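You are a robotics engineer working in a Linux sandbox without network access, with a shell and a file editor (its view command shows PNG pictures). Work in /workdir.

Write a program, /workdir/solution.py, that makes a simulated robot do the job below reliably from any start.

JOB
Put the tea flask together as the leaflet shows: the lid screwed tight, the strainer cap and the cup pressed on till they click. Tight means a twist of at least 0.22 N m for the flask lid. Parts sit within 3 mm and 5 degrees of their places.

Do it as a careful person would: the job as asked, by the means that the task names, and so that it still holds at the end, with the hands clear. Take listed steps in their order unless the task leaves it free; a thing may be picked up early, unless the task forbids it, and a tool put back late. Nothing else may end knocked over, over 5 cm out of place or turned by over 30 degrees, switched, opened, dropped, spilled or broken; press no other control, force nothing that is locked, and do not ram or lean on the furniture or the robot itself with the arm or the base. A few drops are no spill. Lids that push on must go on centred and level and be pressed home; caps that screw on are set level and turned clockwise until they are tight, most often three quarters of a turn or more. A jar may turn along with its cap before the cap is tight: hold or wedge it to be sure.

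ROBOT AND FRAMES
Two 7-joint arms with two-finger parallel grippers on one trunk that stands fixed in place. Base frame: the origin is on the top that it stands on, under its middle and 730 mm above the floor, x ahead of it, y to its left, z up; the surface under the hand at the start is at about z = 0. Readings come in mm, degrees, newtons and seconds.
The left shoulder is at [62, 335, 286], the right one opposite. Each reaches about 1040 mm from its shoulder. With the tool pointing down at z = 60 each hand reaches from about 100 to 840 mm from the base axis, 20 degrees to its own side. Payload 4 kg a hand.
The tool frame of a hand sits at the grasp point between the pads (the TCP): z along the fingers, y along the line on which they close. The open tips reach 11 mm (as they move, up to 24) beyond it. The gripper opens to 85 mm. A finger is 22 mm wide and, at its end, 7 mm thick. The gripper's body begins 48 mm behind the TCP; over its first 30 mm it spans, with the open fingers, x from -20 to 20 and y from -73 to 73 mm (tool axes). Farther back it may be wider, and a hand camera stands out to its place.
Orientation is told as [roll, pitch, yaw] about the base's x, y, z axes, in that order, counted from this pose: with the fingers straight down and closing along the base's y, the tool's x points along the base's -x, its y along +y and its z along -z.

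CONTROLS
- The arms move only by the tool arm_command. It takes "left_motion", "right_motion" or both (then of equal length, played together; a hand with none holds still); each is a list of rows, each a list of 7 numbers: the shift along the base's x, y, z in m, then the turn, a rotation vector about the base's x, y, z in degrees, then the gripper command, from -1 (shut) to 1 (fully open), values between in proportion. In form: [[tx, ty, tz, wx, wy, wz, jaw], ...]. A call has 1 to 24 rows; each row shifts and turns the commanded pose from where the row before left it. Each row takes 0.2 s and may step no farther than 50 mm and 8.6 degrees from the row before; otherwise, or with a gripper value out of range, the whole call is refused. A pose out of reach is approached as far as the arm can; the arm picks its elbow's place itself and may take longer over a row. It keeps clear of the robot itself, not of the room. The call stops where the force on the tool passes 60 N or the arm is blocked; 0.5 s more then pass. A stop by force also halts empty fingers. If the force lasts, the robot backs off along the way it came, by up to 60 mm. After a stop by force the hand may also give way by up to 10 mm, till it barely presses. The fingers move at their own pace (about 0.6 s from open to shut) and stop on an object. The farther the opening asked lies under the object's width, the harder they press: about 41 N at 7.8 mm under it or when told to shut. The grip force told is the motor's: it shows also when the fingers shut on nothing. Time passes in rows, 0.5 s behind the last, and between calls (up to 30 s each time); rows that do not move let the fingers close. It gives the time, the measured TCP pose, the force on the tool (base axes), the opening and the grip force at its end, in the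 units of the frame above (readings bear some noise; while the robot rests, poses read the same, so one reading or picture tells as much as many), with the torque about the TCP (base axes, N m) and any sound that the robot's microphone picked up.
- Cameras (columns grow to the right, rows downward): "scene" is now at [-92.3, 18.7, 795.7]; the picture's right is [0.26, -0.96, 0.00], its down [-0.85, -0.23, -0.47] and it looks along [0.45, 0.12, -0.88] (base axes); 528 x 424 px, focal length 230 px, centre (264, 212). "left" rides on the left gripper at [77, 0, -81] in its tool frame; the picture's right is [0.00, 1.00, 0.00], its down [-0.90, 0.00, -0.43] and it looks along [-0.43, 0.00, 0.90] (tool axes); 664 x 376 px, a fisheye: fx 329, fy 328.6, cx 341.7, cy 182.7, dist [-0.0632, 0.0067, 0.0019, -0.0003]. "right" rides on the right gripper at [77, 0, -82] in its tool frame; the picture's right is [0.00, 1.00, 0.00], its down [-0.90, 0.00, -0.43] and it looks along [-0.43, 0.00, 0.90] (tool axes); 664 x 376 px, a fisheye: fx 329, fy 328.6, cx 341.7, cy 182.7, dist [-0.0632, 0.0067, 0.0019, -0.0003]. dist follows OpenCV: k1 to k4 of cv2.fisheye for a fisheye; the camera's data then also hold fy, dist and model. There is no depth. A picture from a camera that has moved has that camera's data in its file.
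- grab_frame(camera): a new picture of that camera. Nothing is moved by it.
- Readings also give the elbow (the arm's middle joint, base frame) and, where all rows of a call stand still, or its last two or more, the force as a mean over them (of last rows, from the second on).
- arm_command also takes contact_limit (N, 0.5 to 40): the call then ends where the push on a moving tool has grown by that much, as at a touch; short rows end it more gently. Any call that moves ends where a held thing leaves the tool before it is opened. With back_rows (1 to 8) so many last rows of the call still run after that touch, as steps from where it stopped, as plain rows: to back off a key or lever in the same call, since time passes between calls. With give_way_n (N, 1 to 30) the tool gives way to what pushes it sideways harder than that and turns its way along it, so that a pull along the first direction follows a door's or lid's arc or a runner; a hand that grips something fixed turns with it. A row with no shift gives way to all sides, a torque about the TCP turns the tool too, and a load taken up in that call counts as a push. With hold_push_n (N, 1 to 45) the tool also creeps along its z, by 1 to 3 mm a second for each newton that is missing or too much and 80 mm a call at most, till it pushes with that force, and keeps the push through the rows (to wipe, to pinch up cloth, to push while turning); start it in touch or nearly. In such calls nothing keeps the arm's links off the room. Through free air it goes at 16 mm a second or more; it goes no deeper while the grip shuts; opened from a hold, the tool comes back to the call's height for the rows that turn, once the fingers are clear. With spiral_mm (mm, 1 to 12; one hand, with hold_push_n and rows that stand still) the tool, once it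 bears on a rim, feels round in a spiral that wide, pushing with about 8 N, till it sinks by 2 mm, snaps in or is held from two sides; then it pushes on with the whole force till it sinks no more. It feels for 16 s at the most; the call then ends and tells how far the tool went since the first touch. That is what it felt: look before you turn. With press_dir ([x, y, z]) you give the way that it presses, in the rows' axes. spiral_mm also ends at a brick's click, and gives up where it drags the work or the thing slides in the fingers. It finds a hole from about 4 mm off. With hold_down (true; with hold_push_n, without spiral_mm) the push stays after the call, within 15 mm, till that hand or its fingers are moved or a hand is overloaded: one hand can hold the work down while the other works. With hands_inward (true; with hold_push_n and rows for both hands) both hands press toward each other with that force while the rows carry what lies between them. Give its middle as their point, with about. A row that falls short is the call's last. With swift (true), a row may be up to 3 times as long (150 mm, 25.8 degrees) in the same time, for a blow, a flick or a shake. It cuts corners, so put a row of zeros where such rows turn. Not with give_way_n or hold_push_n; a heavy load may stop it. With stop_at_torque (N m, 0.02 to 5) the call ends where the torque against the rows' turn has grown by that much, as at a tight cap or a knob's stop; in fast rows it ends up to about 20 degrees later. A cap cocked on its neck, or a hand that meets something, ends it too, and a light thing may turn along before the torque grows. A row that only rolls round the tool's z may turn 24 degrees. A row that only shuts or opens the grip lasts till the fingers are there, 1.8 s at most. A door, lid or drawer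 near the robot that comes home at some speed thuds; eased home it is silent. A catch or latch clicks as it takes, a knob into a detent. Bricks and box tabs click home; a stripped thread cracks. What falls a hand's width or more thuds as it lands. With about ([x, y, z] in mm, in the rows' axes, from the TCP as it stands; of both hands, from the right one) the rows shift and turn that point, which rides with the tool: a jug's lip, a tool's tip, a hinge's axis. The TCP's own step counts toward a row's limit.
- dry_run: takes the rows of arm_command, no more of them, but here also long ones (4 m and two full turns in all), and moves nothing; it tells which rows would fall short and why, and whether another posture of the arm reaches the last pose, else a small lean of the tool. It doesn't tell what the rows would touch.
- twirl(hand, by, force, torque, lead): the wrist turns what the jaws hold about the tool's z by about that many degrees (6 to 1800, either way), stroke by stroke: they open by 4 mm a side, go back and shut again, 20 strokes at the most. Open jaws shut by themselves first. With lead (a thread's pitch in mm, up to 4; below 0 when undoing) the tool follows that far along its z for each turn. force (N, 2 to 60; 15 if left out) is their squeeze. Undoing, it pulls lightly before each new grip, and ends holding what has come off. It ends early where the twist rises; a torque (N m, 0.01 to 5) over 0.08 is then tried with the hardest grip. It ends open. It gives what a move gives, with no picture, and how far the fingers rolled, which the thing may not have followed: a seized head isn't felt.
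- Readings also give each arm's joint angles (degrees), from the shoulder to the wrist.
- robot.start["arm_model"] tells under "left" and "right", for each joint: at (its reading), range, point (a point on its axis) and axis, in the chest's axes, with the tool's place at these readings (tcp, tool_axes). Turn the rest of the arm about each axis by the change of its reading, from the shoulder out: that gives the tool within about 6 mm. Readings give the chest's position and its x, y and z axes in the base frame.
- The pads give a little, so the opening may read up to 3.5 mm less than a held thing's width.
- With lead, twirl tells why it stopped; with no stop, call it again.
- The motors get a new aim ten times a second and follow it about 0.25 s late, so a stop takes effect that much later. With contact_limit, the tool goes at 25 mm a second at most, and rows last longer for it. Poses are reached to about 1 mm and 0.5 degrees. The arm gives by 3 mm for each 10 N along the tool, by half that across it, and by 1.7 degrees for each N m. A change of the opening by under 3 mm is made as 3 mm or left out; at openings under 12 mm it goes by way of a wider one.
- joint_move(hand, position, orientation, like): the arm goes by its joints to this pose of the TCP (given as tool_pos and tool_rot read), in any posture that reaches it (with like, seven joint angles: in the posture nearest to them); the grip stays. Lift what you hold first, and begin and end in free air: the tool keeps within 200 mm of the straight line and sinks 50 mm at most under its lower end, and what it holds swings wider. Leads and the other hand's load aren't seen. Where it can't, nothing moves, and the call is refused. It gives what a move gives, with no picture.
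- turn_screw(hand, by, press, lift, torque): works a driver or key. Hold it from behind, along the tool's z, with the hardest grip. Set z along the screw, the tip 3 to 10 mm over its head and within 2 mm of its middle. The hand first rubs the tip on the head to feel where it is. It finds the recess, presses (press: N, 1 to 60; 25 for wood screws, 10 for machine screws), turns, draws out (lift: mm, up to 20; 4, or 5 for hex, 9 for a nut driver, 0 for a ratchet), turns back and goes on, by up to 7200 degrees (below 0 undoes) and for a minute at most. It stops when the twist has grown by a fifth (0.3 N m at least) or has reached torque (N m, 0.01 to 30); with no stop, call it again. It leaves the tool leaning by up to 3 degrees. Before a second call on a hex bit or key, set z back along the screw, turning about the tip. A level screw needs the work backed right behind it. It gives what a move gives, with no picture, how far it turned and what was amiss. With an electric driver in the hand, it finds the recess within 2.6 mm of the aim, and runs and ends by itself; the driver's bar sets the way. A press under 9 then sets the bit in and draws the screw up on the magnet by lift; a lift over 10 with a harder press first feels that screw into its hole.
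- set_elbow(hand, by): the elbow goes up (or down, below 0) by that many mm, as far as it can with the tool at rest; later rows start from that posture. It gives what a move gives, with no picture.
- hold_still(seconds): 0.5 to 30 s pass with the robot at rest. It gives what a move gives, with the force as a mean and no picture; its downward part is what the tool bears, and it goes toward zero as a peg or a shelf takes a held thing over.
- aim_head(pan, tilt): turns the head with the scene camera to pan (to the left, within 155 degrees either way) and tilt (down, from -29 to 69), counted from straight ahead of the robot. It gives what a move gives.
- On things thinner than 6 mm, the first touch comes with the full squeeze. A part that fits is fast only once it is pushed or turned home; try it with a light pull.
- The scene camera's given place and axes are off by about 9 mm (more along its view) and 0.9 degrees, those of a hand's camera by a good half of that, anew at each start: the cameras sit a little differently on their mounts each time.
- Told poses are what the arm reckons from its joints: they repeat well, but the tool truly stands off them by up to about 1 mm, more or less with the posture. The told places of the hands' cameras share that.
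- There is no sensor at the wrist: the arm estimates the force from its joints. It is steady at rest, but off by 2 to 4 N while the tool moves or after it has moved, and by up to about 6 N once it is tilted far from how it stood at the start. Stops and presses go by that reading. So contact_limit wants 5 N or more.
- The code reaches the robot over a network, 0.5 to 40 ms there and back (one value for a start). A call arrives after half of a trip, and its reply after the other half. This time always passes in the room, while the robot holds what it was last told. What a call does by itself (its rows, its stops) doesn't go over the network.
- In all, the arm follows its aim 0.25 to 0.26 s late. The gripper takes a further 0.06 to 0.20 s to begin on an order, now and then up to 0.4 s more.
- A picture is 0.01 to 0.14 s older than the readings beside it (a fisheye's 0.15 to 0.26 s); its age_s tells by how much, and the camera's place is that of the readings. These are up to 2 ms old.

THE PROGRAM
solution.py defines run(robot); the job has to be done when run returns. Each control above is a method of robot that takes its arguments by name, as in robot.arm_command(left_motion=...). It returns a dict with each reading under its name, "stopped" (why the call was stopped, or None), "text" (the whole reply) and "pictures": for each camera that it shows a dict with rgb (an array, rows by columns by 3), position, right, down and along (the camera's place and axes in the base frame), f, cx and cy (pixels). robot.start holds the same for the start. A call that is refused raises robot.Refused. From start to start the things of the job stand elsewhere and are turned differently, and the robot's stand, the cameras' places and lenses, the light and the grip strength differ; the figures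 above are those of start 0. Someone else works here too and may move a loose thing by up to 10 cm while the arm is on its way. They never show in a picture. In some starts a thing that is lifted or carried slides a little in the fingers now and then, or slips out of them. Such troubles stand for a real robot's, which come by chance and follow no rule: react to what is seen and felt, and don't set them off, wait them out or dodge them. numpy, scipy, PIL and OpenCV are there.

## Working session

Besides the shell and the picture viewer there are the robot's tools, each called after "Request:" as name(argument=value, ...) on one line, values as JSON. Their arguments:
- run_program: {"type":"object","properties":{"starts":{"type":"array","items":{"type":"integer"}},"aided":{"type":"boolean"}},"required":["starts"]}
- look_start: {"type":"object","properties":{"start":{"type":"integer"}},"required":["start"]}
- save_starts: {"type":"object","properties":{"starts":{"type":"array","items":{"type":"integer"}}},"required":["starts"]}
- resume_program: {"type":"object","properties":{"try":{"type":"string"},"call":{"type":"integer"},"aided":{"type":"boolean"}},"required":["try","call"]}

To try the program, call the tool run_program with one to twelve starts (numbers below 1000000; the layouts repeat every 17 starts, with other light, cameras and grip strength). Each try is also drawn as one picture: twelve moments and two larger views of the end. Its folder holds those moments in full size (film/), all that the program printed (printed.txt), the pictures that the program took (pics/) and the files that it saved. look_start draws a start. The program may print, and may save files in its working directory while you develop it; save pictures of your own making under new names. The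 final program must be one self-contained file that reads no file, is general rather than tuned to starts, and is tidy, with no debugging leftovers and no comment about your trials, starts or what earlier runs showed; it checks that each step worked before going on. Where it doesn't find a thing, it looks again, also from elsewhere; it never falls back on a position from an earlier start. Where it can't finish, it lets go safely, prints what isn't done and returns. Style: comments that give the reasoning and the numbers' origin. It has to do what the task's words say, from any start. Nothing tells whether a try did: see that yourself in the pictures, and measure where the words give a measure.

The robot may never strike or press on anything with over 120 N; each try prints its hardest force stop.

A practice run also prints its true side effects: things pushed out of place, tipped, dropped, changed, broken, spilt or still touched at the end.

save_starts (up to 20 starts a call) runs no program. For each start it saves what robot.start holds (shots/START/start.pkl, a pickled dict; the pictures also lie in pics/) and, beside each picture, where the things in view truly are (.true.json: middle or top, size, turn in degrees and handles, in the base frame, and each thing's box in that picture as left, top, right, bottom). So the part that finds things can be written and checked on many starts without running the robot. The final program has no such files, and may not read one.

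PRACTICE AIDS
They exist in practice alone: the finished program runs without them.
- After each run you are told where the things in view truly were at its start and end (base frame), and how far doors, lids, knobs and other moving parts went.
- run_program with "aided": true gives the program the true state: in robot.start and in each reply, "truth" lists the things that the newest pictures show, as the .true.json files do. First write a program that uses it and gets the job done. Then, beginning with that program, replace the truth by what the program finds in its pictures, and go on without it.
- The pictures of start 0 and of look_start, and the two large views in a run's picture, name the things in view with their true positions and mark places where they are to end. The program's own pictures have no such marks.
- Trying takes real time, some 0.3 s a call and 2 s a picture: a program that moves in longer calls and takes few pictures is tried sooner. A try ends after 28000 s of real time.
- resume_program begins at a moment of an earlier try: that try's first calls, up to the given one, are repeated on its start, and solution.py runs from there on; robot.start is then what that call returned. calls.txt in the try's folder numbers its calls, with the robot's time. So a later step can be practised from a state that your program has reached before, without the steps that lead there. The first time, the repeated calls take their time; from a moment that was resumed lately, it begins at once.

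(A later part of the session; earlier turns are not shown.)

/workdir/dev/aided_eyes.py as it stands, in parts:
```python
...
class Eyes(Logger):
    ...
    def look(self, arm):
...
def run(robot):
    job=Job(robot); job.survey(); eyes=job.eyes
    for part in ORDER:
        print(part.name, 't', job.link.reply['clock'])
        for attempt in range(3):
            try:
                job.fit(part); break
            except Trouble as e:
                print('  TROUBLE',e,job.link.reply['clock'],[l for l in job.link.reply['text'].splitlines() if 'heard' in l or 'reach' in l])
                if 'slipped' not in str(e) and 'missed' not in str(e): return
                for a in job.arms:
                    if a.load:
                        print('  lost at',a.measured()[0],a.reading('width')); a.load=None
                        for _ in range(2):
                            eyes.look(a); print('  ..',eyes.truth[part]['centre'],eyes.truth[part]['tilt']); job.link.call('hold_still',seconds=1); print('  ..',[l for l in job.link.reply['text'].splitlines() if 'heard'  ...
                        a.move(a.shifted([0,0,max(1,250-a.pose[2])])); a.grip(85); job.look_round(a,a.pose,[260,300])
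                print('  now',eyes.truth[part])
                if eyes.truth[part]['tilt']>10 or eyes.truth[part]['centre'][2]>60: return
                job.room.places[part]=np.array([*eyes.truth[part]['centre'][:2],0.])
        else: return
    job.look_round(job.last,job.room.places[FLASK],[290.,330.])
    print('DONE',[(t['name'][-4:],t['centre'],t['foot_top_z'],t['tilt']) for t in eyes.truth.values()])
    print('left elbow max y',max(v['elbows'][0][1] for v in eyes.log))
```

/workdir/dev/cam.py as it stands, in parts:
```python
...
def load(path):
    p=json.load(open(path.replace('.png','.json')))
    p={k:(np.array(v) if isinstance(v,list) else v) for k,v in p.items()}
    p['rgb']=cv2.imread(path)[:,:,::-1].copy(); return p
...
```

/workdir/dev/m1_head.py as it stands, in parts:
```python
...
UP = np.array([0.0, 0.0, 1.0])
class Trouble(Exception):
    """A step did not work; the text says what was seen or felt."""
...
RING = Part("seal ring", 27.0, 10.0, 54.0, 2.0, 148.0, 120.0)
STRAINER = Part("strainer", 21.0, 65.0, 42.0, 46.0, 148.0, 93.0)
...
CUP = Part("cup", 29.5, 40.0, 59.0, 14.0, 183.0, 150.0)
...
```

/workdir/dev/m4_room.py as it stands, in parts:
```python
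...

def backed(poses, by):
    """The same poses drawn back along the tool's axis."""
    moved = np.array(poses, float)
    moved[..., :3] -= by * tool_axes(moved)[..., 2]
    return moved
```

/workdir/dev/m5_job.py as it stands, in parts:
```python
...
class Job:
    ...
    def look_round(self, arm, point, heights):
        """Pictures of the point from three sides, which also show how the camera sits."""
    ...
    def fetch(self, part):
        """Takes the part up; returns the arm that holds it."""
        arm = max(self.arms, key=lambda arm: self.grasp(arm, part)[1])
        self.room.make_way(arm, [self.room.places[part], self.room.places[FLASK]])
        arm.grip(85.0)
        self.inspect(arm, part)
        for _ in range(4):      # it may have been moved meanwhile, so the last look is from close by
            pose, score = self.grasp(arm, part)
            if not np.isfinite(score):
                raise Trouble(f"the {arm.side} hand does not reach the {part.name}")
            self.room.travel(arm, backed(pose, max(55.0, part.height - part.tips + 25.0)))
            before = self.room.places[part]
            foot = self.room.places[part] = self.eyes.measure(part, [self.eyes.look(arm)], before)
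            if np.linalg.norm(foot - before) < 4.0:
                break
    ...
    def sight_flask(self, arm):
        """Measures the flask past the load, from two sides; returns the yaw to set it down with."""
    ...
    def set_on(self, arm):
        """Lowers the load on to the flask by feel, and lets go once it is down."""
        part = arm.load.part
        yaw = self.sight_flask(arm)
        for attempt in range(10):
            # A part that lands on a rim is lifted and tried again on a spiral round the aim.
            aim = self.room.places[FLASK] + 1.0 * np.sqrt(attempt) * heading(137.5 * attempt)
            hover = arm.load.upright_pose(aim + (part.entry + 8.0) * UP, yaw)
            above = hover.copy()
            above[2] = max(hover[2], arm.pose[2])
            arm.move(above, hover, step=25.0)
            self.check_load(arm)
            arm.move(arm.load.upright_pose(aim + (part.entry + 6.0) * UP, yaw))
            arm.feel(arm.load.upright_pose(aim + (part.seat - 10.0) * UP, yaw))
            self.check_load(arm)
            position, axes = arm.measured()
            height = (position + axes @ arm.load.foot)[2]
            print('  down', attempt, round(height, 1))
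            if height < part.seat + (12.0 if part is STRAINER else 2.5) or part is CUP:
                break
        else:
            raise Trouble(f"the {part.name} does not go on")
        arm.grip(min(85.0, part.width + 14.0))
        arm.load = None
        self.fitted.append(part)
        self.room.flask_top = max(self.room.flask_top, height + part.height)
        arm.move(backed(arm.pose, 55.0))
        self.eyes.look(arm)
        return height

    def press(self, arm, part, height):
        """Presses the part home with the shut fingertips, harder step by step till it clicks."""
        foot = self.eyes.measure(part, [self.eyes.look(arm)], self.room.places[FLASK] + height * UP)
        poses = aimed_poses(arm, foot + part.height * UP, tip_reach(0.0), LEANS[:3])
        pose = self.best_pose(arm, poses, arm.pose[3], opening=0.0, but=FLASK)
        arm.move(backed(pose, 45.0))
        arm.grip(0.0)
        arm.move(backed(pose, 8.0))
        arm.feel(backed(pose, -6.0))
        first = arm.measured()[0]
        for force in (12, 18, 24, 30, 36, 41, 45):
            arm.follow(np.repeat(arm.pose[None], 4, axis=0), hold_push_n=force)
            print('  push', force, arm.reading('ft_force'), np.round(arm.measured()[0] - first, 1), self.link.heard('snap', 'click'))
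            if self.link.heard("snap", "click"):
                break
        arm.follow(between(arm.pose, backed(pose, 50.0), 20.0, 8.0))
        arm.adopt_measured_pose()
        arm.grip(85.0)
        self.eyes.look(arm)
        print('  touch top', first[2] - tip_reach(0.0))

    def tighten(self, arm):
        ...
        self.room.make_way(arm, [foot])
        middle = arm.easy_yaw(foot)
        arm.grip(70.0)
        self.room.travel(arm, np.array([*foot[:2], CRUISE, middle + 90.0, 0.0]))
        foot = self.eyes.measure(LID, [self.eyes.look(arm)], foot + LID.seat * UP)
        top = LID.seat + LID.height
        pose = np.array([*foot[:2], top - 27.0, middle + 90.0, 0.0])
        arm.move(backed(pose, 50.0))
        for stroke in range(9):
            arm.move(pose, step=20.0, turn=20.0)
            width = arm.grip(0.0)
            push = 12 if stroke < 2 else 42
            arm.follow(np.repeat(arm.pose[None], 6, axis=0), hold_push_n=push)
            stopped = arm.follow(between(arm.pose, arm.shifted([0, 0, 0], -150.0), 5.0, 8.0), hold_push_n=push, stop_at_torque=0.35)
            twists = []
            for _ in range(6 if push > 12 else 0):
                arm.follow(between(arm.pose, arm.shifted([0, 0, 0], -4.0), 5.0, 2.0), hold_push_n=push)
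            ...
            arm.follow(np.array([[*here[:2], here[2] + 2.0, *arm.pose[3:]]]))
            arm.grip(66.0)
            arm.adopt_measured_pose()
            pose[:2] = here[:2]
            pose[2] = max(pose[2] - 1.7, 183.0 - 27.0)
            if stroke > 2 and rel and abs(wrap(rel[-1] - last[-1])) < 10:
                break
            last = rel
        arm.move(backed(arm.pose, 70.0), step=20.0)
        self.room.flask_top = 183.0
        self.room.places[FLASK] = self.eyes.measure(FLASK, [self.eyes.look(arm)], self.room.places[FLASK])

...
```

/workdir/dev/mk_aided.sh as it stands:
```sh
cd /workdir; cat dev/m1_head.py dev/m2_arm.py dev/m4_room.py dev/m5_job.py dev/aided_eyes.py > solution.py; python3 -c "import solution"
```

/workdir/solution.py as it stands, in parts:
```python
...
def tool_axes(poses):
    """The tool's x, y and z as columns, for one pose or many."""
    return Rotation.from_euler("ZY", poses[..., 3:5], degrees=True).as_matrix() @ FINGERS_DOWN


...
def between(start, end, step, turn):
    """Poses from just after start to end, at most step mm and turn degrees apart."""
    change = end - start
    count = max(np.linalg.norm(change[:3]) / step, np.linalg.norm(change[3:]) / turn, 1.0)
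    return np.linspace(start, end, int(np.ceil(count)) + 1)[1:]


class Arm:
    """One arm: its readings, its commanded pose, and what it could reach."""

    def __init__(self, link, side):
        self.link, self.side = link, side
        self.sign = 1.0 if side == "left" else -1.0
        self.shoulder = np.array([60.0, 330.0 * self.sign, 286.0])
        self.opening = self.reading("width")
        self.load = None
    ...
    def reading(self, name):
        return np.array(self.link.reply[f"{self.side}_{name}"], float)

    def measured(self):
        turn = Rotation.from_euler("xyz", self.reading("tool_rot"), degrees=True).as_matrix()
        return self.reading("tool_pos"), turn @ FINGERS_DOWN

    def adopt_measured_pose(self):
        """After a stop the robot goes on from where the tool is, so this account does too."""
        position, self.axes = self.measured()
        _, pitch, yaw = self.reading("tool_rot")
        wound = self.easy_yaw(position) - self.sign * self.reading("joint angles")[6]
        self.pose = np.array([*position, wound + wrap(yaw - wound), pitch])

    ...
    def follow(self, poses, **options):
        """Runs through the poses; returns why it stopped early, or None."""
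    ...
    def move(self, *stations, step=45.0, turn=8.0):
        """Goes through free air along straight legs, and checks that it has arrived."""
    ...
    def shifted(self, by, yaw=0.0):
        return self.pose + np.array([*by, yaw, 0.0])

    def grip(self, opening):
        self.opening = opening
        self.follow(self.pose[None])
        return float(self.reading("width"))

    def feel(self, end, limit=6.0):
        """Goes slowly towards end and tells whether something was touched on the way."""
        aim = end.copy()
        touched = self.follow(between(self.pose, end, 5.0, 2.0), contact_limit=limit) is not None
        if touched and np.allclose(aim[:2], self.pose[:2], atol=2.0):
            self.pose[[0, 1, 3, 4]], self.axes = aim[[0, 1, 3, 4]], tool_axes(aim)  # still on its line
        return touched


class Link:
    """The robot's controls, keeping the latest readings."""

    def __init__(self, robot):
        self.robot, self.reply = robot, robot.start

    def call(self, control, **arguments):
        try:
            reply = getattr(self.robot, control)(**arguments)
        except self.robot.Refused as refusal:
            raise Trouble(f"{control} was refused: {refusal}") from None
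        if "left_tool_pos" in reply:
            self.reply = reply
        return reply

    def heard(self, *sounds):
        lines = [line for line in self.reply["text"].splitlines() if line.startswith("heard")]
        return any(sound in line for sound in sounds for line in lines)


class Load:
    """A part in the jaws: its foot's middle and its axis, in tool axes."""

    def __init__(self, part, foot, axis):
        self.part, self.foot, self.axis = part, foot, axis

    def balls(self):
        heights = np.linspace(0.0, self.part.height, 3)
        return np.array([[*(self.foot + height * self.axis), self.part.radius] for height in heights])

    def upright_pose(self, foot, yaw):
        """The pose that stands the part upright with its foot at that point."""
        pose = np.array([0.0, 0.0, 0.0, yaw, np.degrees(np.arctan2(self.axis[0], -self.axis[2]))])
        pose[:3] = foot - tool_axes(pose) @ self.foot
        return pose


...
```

View /tmp/m.png

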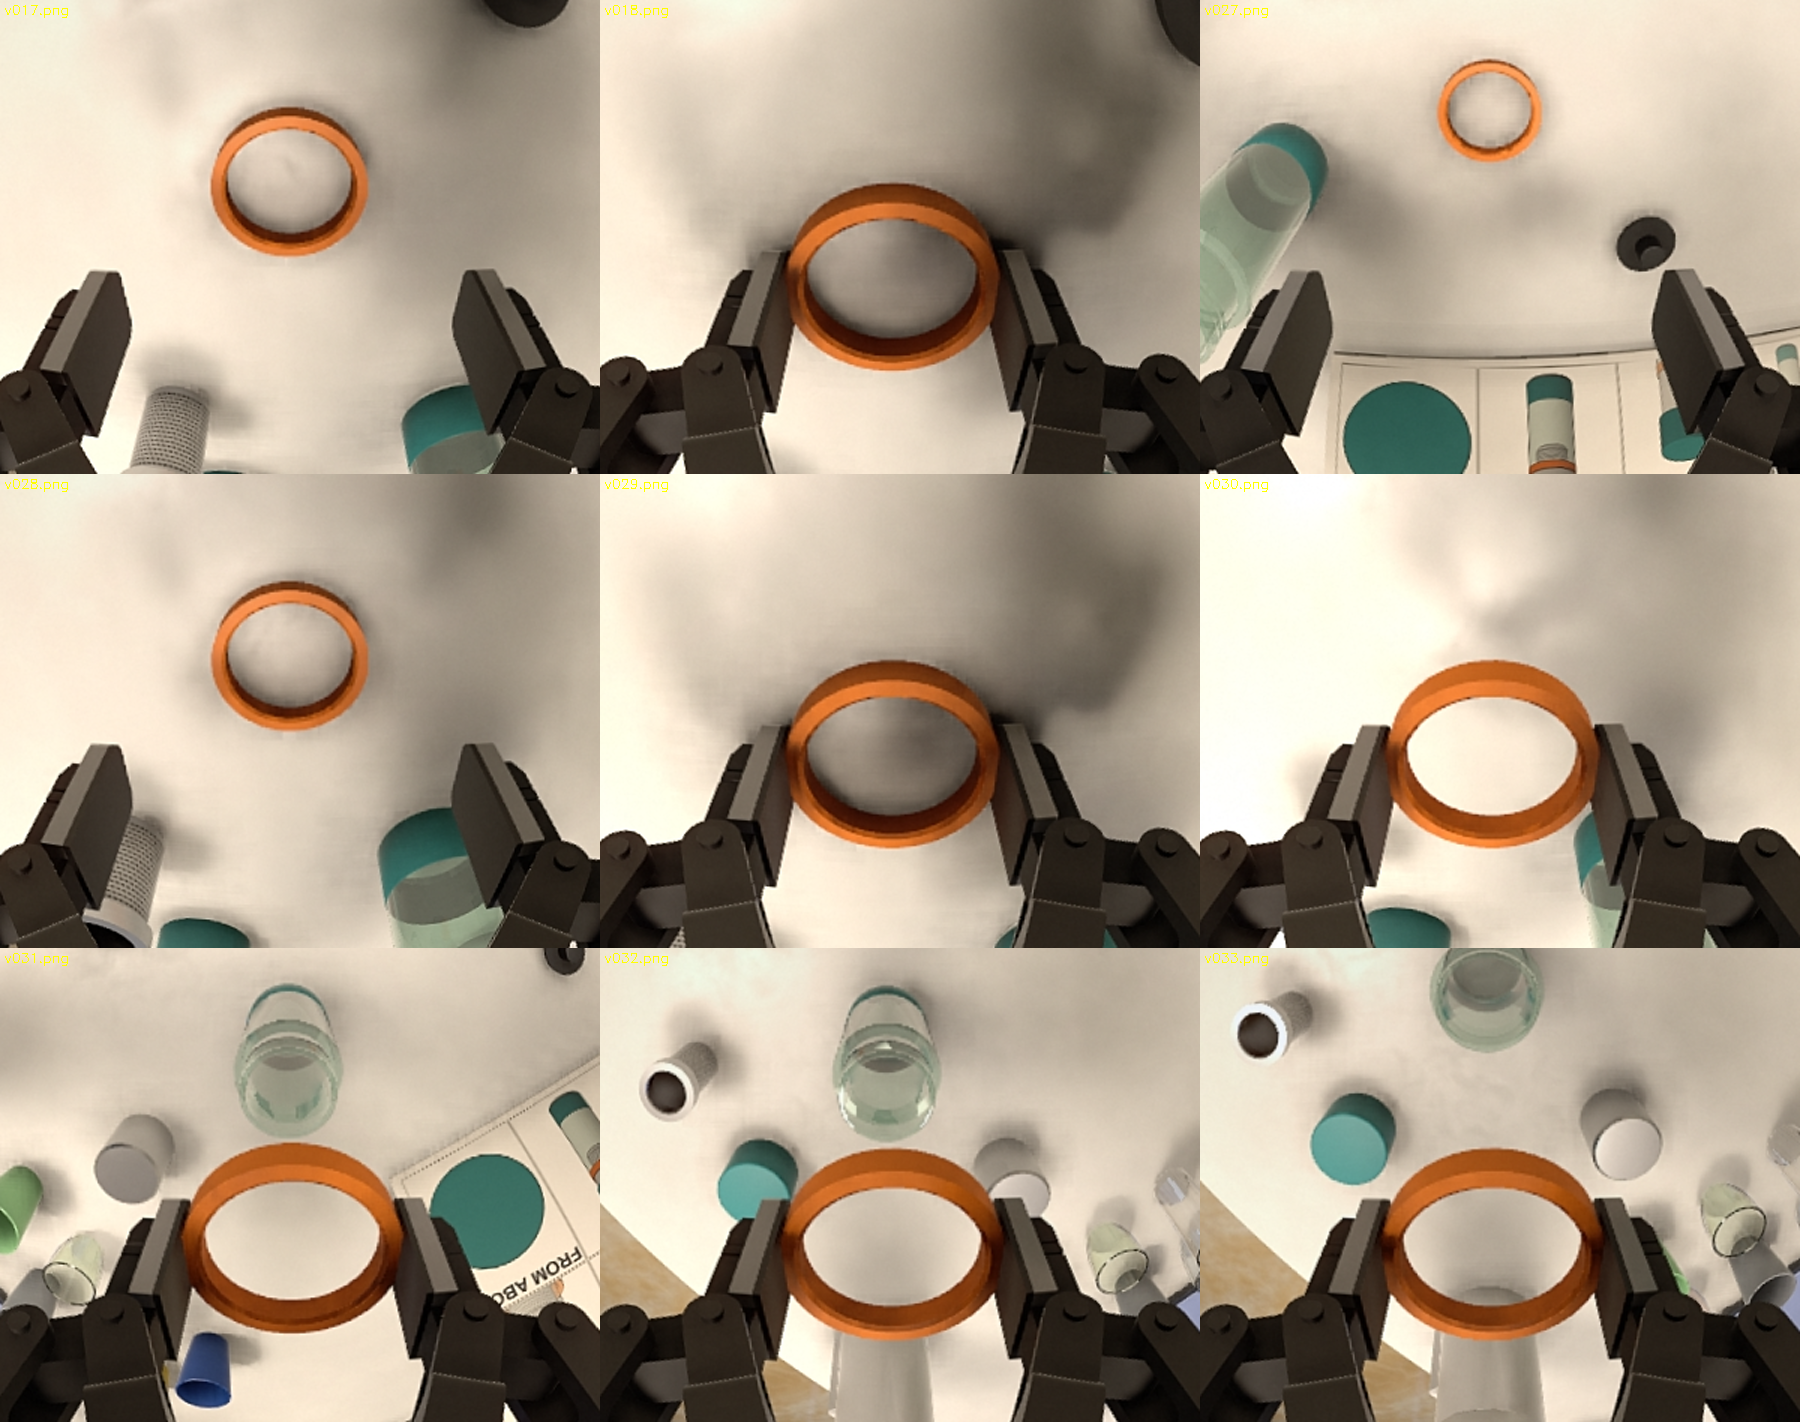

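```bash
cd /workdir && python3 - <<'EOF'
s=open('dev/m2_arm.py').read()
old=s[s.index('class Link:'):s.index('class Load:')]
new='''class Link:
    """The robot's controls, keeping the latest readings and all that was heard."""

    def __init__(self, robot):
        self.robot, self.reply, self.sounds = robot, robot.start, []

    def call(self, control, **arguments):
        try:
            reply = getattr(self.robot, control)(**arguments)
        except self.robot.Refused as refusal:
            raise Trouble(f"{control} was refused: {refusal}") from None
        if "left_tool_pos" in reply:
            self.reply = reply
        self.sounds += [line for line in reply["text"].splitlines() if line.startswith("heard")]
        return reply

    def clicked(self):
        return any("snap" in sound or "click" in sound for sound in self.sounds)


'''
s=s.replace(old,new)
s=s.replace('''    def feel(self''','''    def push(self, force, turn=0.0, **options):
        """Pushes along the tool's axis with that force, at rest or while turning."""
        poses = between(self.pose, self.shifted([0, 0, 0], turn), 5.0, 8.0 if abs(turn) > 20.0 else 2.0)
        return self.follow(poses if turn else np.repeat(poses, 5, axis=0), hold_push_n=force, **options)

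    def back_off(self, by):
        """After pushing, the commanded pose lies deeper than this account has it, until in free air."""
        self.follow(between(self.pose, backed(self.pose, by), 15.0, 8.0))
        self.adopt_measured_pose()

    def feel(self''')
s=s.replace('''class Arm:''','''def backed(poses, by):
    """The same poses drawn back along the tool's axis."""
    moved = np.array(poses, float)
    moved[..., :3] -= by * tool_axes(moved)[..., 2]
    return moved


class Arm:''')
open('dev/m2_arm.py','w').write(s)
s=open('dev/m4_room.py').read()
s=s[:s.index('\n\ndef backed')]
open('dev/m4_room.py','w').write(s)
s=open('dev/m5_job.py').read()
s=s.replace('''        part = arm.load.part
        yaw = self.sight_flask(arm)
''','''        part = arm.load.part
        yaw = self.sight_flask(arm)
        self.link.sounds.clear()
''')
s=s.replace('''            arm.feel(arm.load.upright_pose(aim + (part.seat - 10.0) * UP, yaw))
''','''            touched = arm.feel(arm.load.upright_pose(aim + (part.seat - 10.0) * UP, yaw))
''')
s=s.replace("print('  down', attempt, round(height, 1))","print('  down', attempt, touched, round(height, 1), self.link.sounds)")
s=s.replace("if height < part.seat + (12.0 if part is STRAINER else 2.5) or part is CUP:","if height < part.seat + (18.0 if part in (RING, STRAINER) else 2.5) or part is CUP:")
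s=s.replace("max(self.room.flask_top, height + part.height)","max(self.room.flask_top, (height if part is CUP else part.seat) + part.height)")
old=s[s.index("        for force in (12"):s.index("        arm.grip(85.0)\n        self.eyes.look(arm)\n        print('  touch top'")]
new='''        for force in (12, 18, 24, 30, 36, 41, 45):
            if self.link.clicked():
                break
            arm.push(force)
            print('  push', force, arm.reading('ft_force'), np.round(arm.measured()[0] - first, 1), self.link.sounds)
        arm.back_off(55.0)
'''
s=s.replace(old,new)
old=s[s.index("        for stroke in range(9):"):s.index("        arm.move(backed(arm.pose, 70.0), step=20.0)")]
new='''        last = self.eyes.rel(arm); total = 0
        for stroke in range(9):
            arm.move(backed(pose, 6.0), pose, step=20.0, turn=20.0)
            width = arm.grip(0.0)
            push = 12 if stroke < 2 else 42
            arm.push(push)
            stopped = arm.push(push, -150.0)
            twists = []
            for _ in range(6):
                arm.push(push, -4.0)
                twists.append(arm.reading("moment")[2])
            rel = self.eyes.rel(arm); step = (last[-1] - rel[-1] + 60) % 360 - 60; total += step; last = rel
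            print('  stroke', stroke, width, stopped and stopped[16:50], np.round(arm.measured()[0], 1), arm.reading('ft_force'), np.round(twists, 2), round(np.mean(twists), 2), rel[:4], 'total', total, self.link.sounds)
            arm.push(2.0)
            arm.grip(66.0)
            arm.back_off(10.0 if stroke < 2 else 20.0)
            pose[:2] = arm.pose[:2]
            pose[2] = max(pose[2] - 1.9, 183.0 - 27.0)
            if stroke > 2 and abs(step) < 10:
                break
'''
s=s.replace(old,new)
open('dev/m5_job.py','w').write(s)
s=open('dev/aided_eyes.py').read()
s=s.replace("                print('  now',eyes.truth[part])","                    elif a.pose[2]<140: a.grip(85); job.look_round(a,a.pose,[220,260])\n                print('  now',eyes.truth[part])")
open('dev/aided_eyes.py','w').write(s)
EOF
sh dev/mk_aided.sh
```

```text
(no output)
```

Request:
run_program(starts=[4,9,11], aided=true)

```text
start 4: the program ran to its end; ended at 398 s after 305 calls; force stops 0; side effects: none; picture: runs/021_start4/film.png
truly, at the start (base frame, mm): tea flask middle [304.0, -108.0, 74.0], turned -77.0 degrees; seal ring middle [466.0, -86.0, 5.0], turned 3.0 degrees; tea strainer middle [534.0, -187.0, 33.0], turned -32.0 degrees; strainer cap middle [480.0, 12.0, 11.0], turned 169.0 degrees; flask lid middle [197.0, -106.0, 27.0], turned 79.0 degrees; flask cup middle [563.0, -58.0, 20.0], turned 151.0 degrees; flask leaflet middle [434.0, 171.0, 133.0], turned 2.0 degrees; tall guest glass middle [733.0, 42.0, 50.0], turned -171.0 degrees; dimpled guest glass middle [738.0, -40.0, 28.0], turned 127.0 degrees; guest cup middle [733.0, -126.0, 36.0], turned -159.0 degrees; guest cup middle [733.0, 130.0, 36.0], turned 4.0 degrees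; guest cup middle [825.0, -39.0, 36.0], turned 40.0 degrees; dimpled guest glass middle [830.0, 45.0, 28.0], turned 140.0 degrees; dimpled guest glass middle [829.0, -125.0, 28.0], turned -171.0 degrees; guest cup middle [829.0, 128.0, 36.0], turned 141.0 degrees
truly, at the end (base frame, mm): tea flask middle [303.0, -105.0, 74.0], turned -31.0 degrees; seal ring middle [303.0, -105.0, 125.0], turned 62.0 degrees; tea strainer middle [304.0, -105.0, 126.0], turned 44.0 degrees; strainer cap middle [304.0, -105.0, 164.0], turned -144.0 degrees; flask lid middle [303.0, -105.0, 156.0], turned 33.0 degrees; flask cup middle [303.0, -105.0, 167.0], turned 166.0 degrees; flask leaflet middle [434.0, 171.0, 133.0], turned 2.0 degrees
seal ring t 47.8
  down 0 True 120.2 []
strainer t 87.4
  down 0 True 103.3 []
strainer cap t 126.3
  down 0 True 154.1 []
  push 12 [-0.9 -0.4 12.5] [ 0.3  0.6 -0.2] []
  push 18 [-1.3 -1.2 16.7] [ 0.5  0.8 -1.5] ['heard: snap']
  touch top 175.50105036089468
lid t 177.9
  down 0 True 138.0 []
  stroke 0 50.8 None [ 304.  -106.9  161.8] [ 1.1 -2.  12. ] [0.27 0.28 0.3  0.26 0.25 0.09] 0.24 ([303.0, -106.0, 74.0], 0, -77.0, [136.0, 189.0]) total 174.0 []
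  stroke 1 51.1 None [ 303.  -106.3  160.1] [ 0.4 -2.3 13.2] [0.5  0.49 0.42 0.34 0.42 0.46] 0.44 ([302.0, -106.0, 74.0], 0, -79.0, [134.0, 187.0]) total 346.0 []
  stroke 2 50.8 None [ 303.7 -105.1  154.5] [-4.5 -3.5 40.4] [0.2  0.16 0.23 0.27 0.31 0.16] 0.22 ([303.0, -104.0, 74.0], 0, -79.0, [132.0, 185.0]) total 517.0 []
  stroke 3 50.8 None [ 303.6 -104.9  151.6] [-4.2 -3.5 45.3] [0.28 0.23 0.2  0.16 0.21 0.35] 0.24 ([303.0, -104.0, 74.0], 0, -79.0, [130.0, 183.0]) total 694.0 []
  stroke 4 51.1 None [ 305.2 -103.6  150.6] [ 0.6  0.1 40.8] [0.63 0.7  0.79 0.69 0.65 0.4 ] 0.64 ([305.0, -103.0, 74.0], 0, 140.0, [130.0, 183.0]) total 726.0 []
  stroke 5 51.1 None [ 304.7 -104.9  150.7] [-0.2 -2.2 41.2] [0.66 0.73 0.79 0.67 0.75 0.76] 0.73 ([305.0, -104.0, 74.0], 0, -30.0, [130.0, 183.0]) total 726.0 []
cup t 334.9
  down 0 True 148.1 []
  push 12 [-1.2 -1.1 11.9] [ 0.5  0.5 -0.3] []
  push 18 [-0.9 -1.6 18.1] [ 0.1  0.4 -0.5] []
  push 24 [-2.  -2.2 23. ] [ 0.5  0.6 -1.4] ['heard: snap']
  touch top 188.70105036089467
DONE [('lask', [303.0, -105.0, 74.0], [0.0, 148.0], 0), ('ring', [303.0, -105.0, 125.0], [120.0, 130.0], 0), ('iner', [304.0, -105.0, 126.0], [93.0, 158.0], 0), (' cap', [304.0, -105.0, 164.0], [153.0, 174.0], 0), (' lid', [303.0, -105.0, 156.0], [130.0, 183.0], 0), (' cup', [303.0, -105.0, 167.0], [147.0, 187.0], 0)]
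left elbow max y 349.0

start 9: the program ran to its end; ended at 379 s after 303 calls; force stops 0; side effects: none; picture: runs/021_start9/film.png
truly, at the start (base frame, mm): tea flask middle [266.0, 594.0, 74.0], turned -95.0 degrees; seal ring middle [241.0, 760.0, 5.0], turned 147.0 degrees; tea strainer middle [135.0, 661.0, 33.0], turned -161.0 degrees; strainer cap middle [344.0, 803.0, 11.0], turned 69.0 degrees; flask lid middle [270.0, 442.0, 27.0], turned 125.0 degrees; flask cup middle [111.0, 559.0, 20.0], turned -105.0 degrees; small tray middle [330.0, 35.0, 9.0], turned -90.0 degrees; guest set leaflet middle [607.0, -85.0, 160.0], turned -90.0 degrees; dimpled guest glass middle [395.0, 220.0, 28.0], turned 50.0 degrees; guest cup middle [311.0, 225.0, 36.0], turned -50.0 degrees; guest cup middle [478.0, 220.0, 36.0], turned 51.0 degrees; dimpled guest glass middle [226.0, 221.0, 28.0], turned 99.0 degrees; tall guest glass middle [393.0, 317.0, 50.0], turned 99.0 degrees; dimpled guest glass middle [310.0, 312.0, 28.0], turned 37.0 degrees; guest cup middle [480.0, 317.0, 36.0], turned -86.0 degrees; guest cup middle [224.0, 317.0, 36.0], turned 111.0 degrees
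truly, at the end (base frame, mm): tea flask middle [267.0, 593.0, 74.0], turned -52.0 degrees; seal ring middle [266.0, 593.0, 125.0], turned 172.0 degrees; tea strainer middle [266.0, 592.0, 126.0], turned -140.0 degrees; flask lid middle [267.0, 593.0, 156.0], turned -174.0 degrees; flask cup middle [267.0, 593.0, 167.0], turned -138.0 degrees; guest cup middle [224.0, 317.0, 36.0], turned 111.0 degrees; flask leaflet middle [536.0, 777.0, 133.0], turned -96.0 degrees; guest set leaflet middle [607.0, -85.0, 160.0], turned -90.0 degrees; dimpled guest glass middle [310.0, 312.0, 28.0], turned 37.0 degrees; tall guest glass middle [393.0, 317.0, 50.0], turned 99.0 degrees; small tray middle [330.0, 35.0, 9.0], turned -90.0 degrees; guest cup middle [311.0, 225.0, 36.0], turned -50.0 degrees; dimpled guest glass middle [395.0, 220.0, 28.0], turned 50.0 degrees; guest cup middle [478.0, 220.0, 36.0], turned 51.0 degrees; guest cup middle [480.0, 317.0, 36.0], turned -86.0 degrees; dimpled guest glass middle [226.0, 221.0, 28.0], turned 99.0 degrees
seal ring t 32.5
  MOVED seal ring [241.0, 760.0, 5.0] -> [248.0, 789.0, 5.0] tilt 0 t 47.9 ['fetch', 'fit']
  MOVED seal ring [248.0, 789.0, 5.0] -> [260.0, 835.0, 5.0] tilt 0 t 50.5 ['fetch', 'fit']
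  SLID ['check_load', 'sight_flask'] seal ring [-0.2  0.  -6.5] tilt 0 [265.0, 594.0, 250.0] w 52.8 t 63.0
  down 0 True 123.8 []
strainer t 73.2
  down 0 True 100.9 []
strainer cap t 109.7
  down 0 True 154.2 []
  push 12 [ 1.4  0.3 13.2] [ 0.2  0.5 -0.3] []
  push 18 [ 0.7 -0.4 17.6] [ 0.5  0.7 -0.1] []
  push 24 [-1.8 -1.2 23.9] [ 0.6  0.9 -1.4] ['heard: snap']
  touch top 175.50105036089468
lid t 157.9
  down 0 True 138.0 []
  stroke 0 50.9 None [270.5 594.2 162.9] [3.  1.  8.6] [-0.03 -0.14 -0.2  -0.1  -0.3  -0.12] -0.15 ([274.0, 593.0, 74.0], 1, -118.0, [136.0, 190.0]) total 151.0 []
  stroke 1 50.5 None [267.9 590.1 160.8] [-0.9 -3.4 11.9] [-0.2  -0.08 -0.06 -0.11 -0.13 -0.02] -0.1 ([266.0, 590.0, 75.0], 1, -131.0, [134.0, 189.0]) total 312.0 []
  stroke 2 51.3 None [268.1 594.6 153.6] [-5.4 -2.4 42. ] [-0.1  -0.13 -0.05 -0.08 -0.07 -0.04] -0.08 ([268.0, 594.0, 74.0], 1, -137.0, [132.0, 186.0]) total 481.0 []
  stroke 3 51.3 None [267.8 596.3 152.6] [-5.1  0.9 42.4] [-0.22 -0.15 -0.17 -0.24 -0.15 -0.07] -0.17 ([269.0, 596.0, 74.0], 1, -142.0, [131.0, 185.0]) total 650.0 []
  stroke 4 50.9 None [271.3 596.  152.3] [ 1.7 -2.5 44.2] [0.13 0.23 0.17 0.19 0.22 0.35] 0.22 ([274.0, 595.0, 74.0], 0, 122.0, [130.0, 183.0]) total 725.0 []
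  stroke 5 50.9 None [269.2 595.7 152.3] [-0.2 -1.9 41. ] [0.28 0.23 0.1  0.12 0.33 0.31] 0.23 ([268.0, 597.0, 74.0], 0, -51.0, [130.0, 183.0]) total 726.0 []
cup t 315.4
  SLID ['check_load', 'sight_flask'] cup [0.4 0.1 2.7] tilt 1 [271.0, 592.0, 242.0] w 57.8 t 346.6
  SLID ['check_load', 'set_on'] cup [ 1.6  1.  -0.8] tilt 1 [269.0, 595.0, 211.0] w 57.8 t 353.2
  down 0 True 148.5 []
  push 12 [-0.8 -0.7  9.4] [ 0.2  0.5 -0.2] []
  push 18 [-0.1 -2.7 17. ] [ 0.3  0.4 -1.4] ['heard: snap']
  touch top 188.50105036089468
DONE [('lask', [267.0, 593.0, 74.0], [0.0, 148.0], 0), ('ring', [266.0, 593.0, 125.0], [120.0, 130.0], 0), ('iner', [266.0, 592.0, 126.0], [93.0, 158.0], 0), (' cap', [266.0, 592.0, 164.0], [153.0, 174.0], 0), (' lid', [267.0, 593.0, 156.0], [130.0, 183.0], 0), (' cup', [267.0, 593.0, 167.0], [147.0, 187.0], 0)]
left elbow max y 629.9

start 11: the program ran to its end; ended at 385 s after 304 calls; force stops 0; side effects: none; picture: runs/021_start11/film.png
truly, at the start (base frame, mm): tea flask middle [320.0, 53.0, 74.0], turned -158.0 degrees; seal ring middle [293.0, 365.0, 5.0], turned 72.0 degrees; tea strainer middle [217.0, 12.0, 33.0], turned 105.0 degrees; strainer cap middle [282.0, 194.0, 11.0], turned 27.0 degrees; flask lid middle [105.0, -4.0, 27.0], turned -63.0 degrees; flask cup middle [218.0, -74.0, 20.0], turned -120.0 degrees; flask leaflet middle [482.0, 148.0, 133.0], turned -86.0 degrees; tall guest glass middle [342.0, -283.0, 50.0], turned 99.0 degrees; guest cup middle [430.0, -283.0, 36.0], turned -86.0 degrees; dimpled guest glass middle [260.0, -288.0, 28.0], turned 37.0 degrees; guest cup middle [174.0, -283.0, 36.0], turned 111.0 degrees; guest cup middle [428.0, -380.0, 36.0], turned 51.0 degrees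; dimpled guest glass middle [345.0, -380.0, 28.0], turned 50.0 degrees; guest cup middle [261.0, -375.0, 36.0], turned -50.0 degrees
truly, at the end (base frame, mm): tea flask middle [322.0, 53.0, 74.0], turned -119.0 degrees; seal ring middle [322.0, 54.0, 125.0], turned 54.0 degrees; flask lid middle [322.0, 53.0, 156.0], turned -64.0 degrees; flask cup middle [322.0, 53.0, 167.0], turned -122.0 degrees; flask leaflet middle [482.0, 148.0, 133.0], turned -86.0 degrees; tall guest glass middle [342.0, -283.0, 50.0], turned 99.0 degrees; guest cup middle [430.0, -283.0, 36.0], turned -86.0 degrees; dimpled guest glass middle [260.0, -288.0, 28.0], turned 37.0 degrees; guest cup middle [174.0, -283.0, 36.0], turned 111.0 degrees
seal ring t 40.6
  down 0 True 119.9 []
strainer t 76.9
  down 0 True 102.6 []
strainer cap t 114.3
  down 0 True 154.4 []
  push 12 [ 1.4  3.4 11.3] [ 0.5 -1.  -0.4] []
  push 18 [-1.1  4.5 18.6] [ 0.7 -1.  -1.6] ['heard: snap']
  touch top 175.60105036089465
lid t 158.6
  down 0 True 137.9 []
  stroke 0 50.9 None [320.4  52.8 161.7] [ 1.  -0.5 11.9] [ 0.2   0.08 -0.01  0.06  0.19  0.14] 0.11 ([320.0, 53.0, 74.0], 0, -158.0, [136.0, 189.0]) total 174.0 []
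  stroke 1 51.2 None [320.9  53.1 160. ] [ 0.5  0.5 10.9] [ 0.06 -0.04  0.04  0.02  0.06  0.05] 0.03 ([321.0, 53.0, 74.0], 0, -159.0, [134.0, 187.0]) total 346.0 []
  stroke 2 50.9 None [321.9  52.  154.3] [-3.9  4.1 42.4] [ 0.03 -0.02  0.07  0.05  0.16  0.07] 0.06 ([322.0, 53.0, 74.0], 0, -159.0, [132.0, 185.0]) total 517.0 []
  stroke 3 50.9 None [322.1  53.1 152.5] [-3.3  5.4 41. ] [0.14 0.06 0.09 0.09 0.09 0.21] 0.11 ([322.0, 53.0, 74.0], 0, -160.0, [130.0, 183.0]) total 694.0 []
  stroke 4 50.9 None [324.5  49.7 151.4] [ 0.1 -0.7 41.3] [0.46 0.45 0.49 0.52 0.51 0.38] 0.47 ([325.0, 50.0, 74.0], 0, 55.0, [130.0, 183.0]) total 725.0 []
  stroke 5 51.2 None [324.   51.2 150.5] [-1.   0.4 40.8] [0.41 0.54 0.45 0.44 0.55 0.44] 0.47 ([324.0, 51.0, 74.0], 0, -118.0, [130.0, 183.0]) total 726.0 []
cup t 318.9
  down 0 True 148.2 []
  push 12 [-0.3 -2.6 11. ] [ 0.   0.4 -0.1] []
  push 18 [-1.8 -3.4 17.8] [ 0.5  0.5 -0.2] []
  push 24 [-2.7 -4.3 23.5] [ 1.   0.9 -0.3] []
  push 30 [-2.6 -4.8 30. ] [ 0.9  1.1 -0.5] []
  push 36 [-3.5 -6.1 36.2] [ 0.8  1.5 -1.3] ['heard: snap']
  touch top 188.50105036089468
DONE [('lask', [322.0, 53.0, 74.0], [0.0, 148.0], 0), ('ring', [322.0, 54.0, 125.0], [120.0, 130.0], 0), ('iner', [322.0, 53.0, 126.0], [93.0, 158.0], 0), (' cap', [322.0, 53.0, 164.0], [153.0, 174.0], 0), (' lid', [322.0, 53.0, 156.0], [130.0, 183.0], 0), (' cup', [322.0, 53.0, 167.0], [147.0, 187.0], 0)]
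left elbow max y 513.0
```

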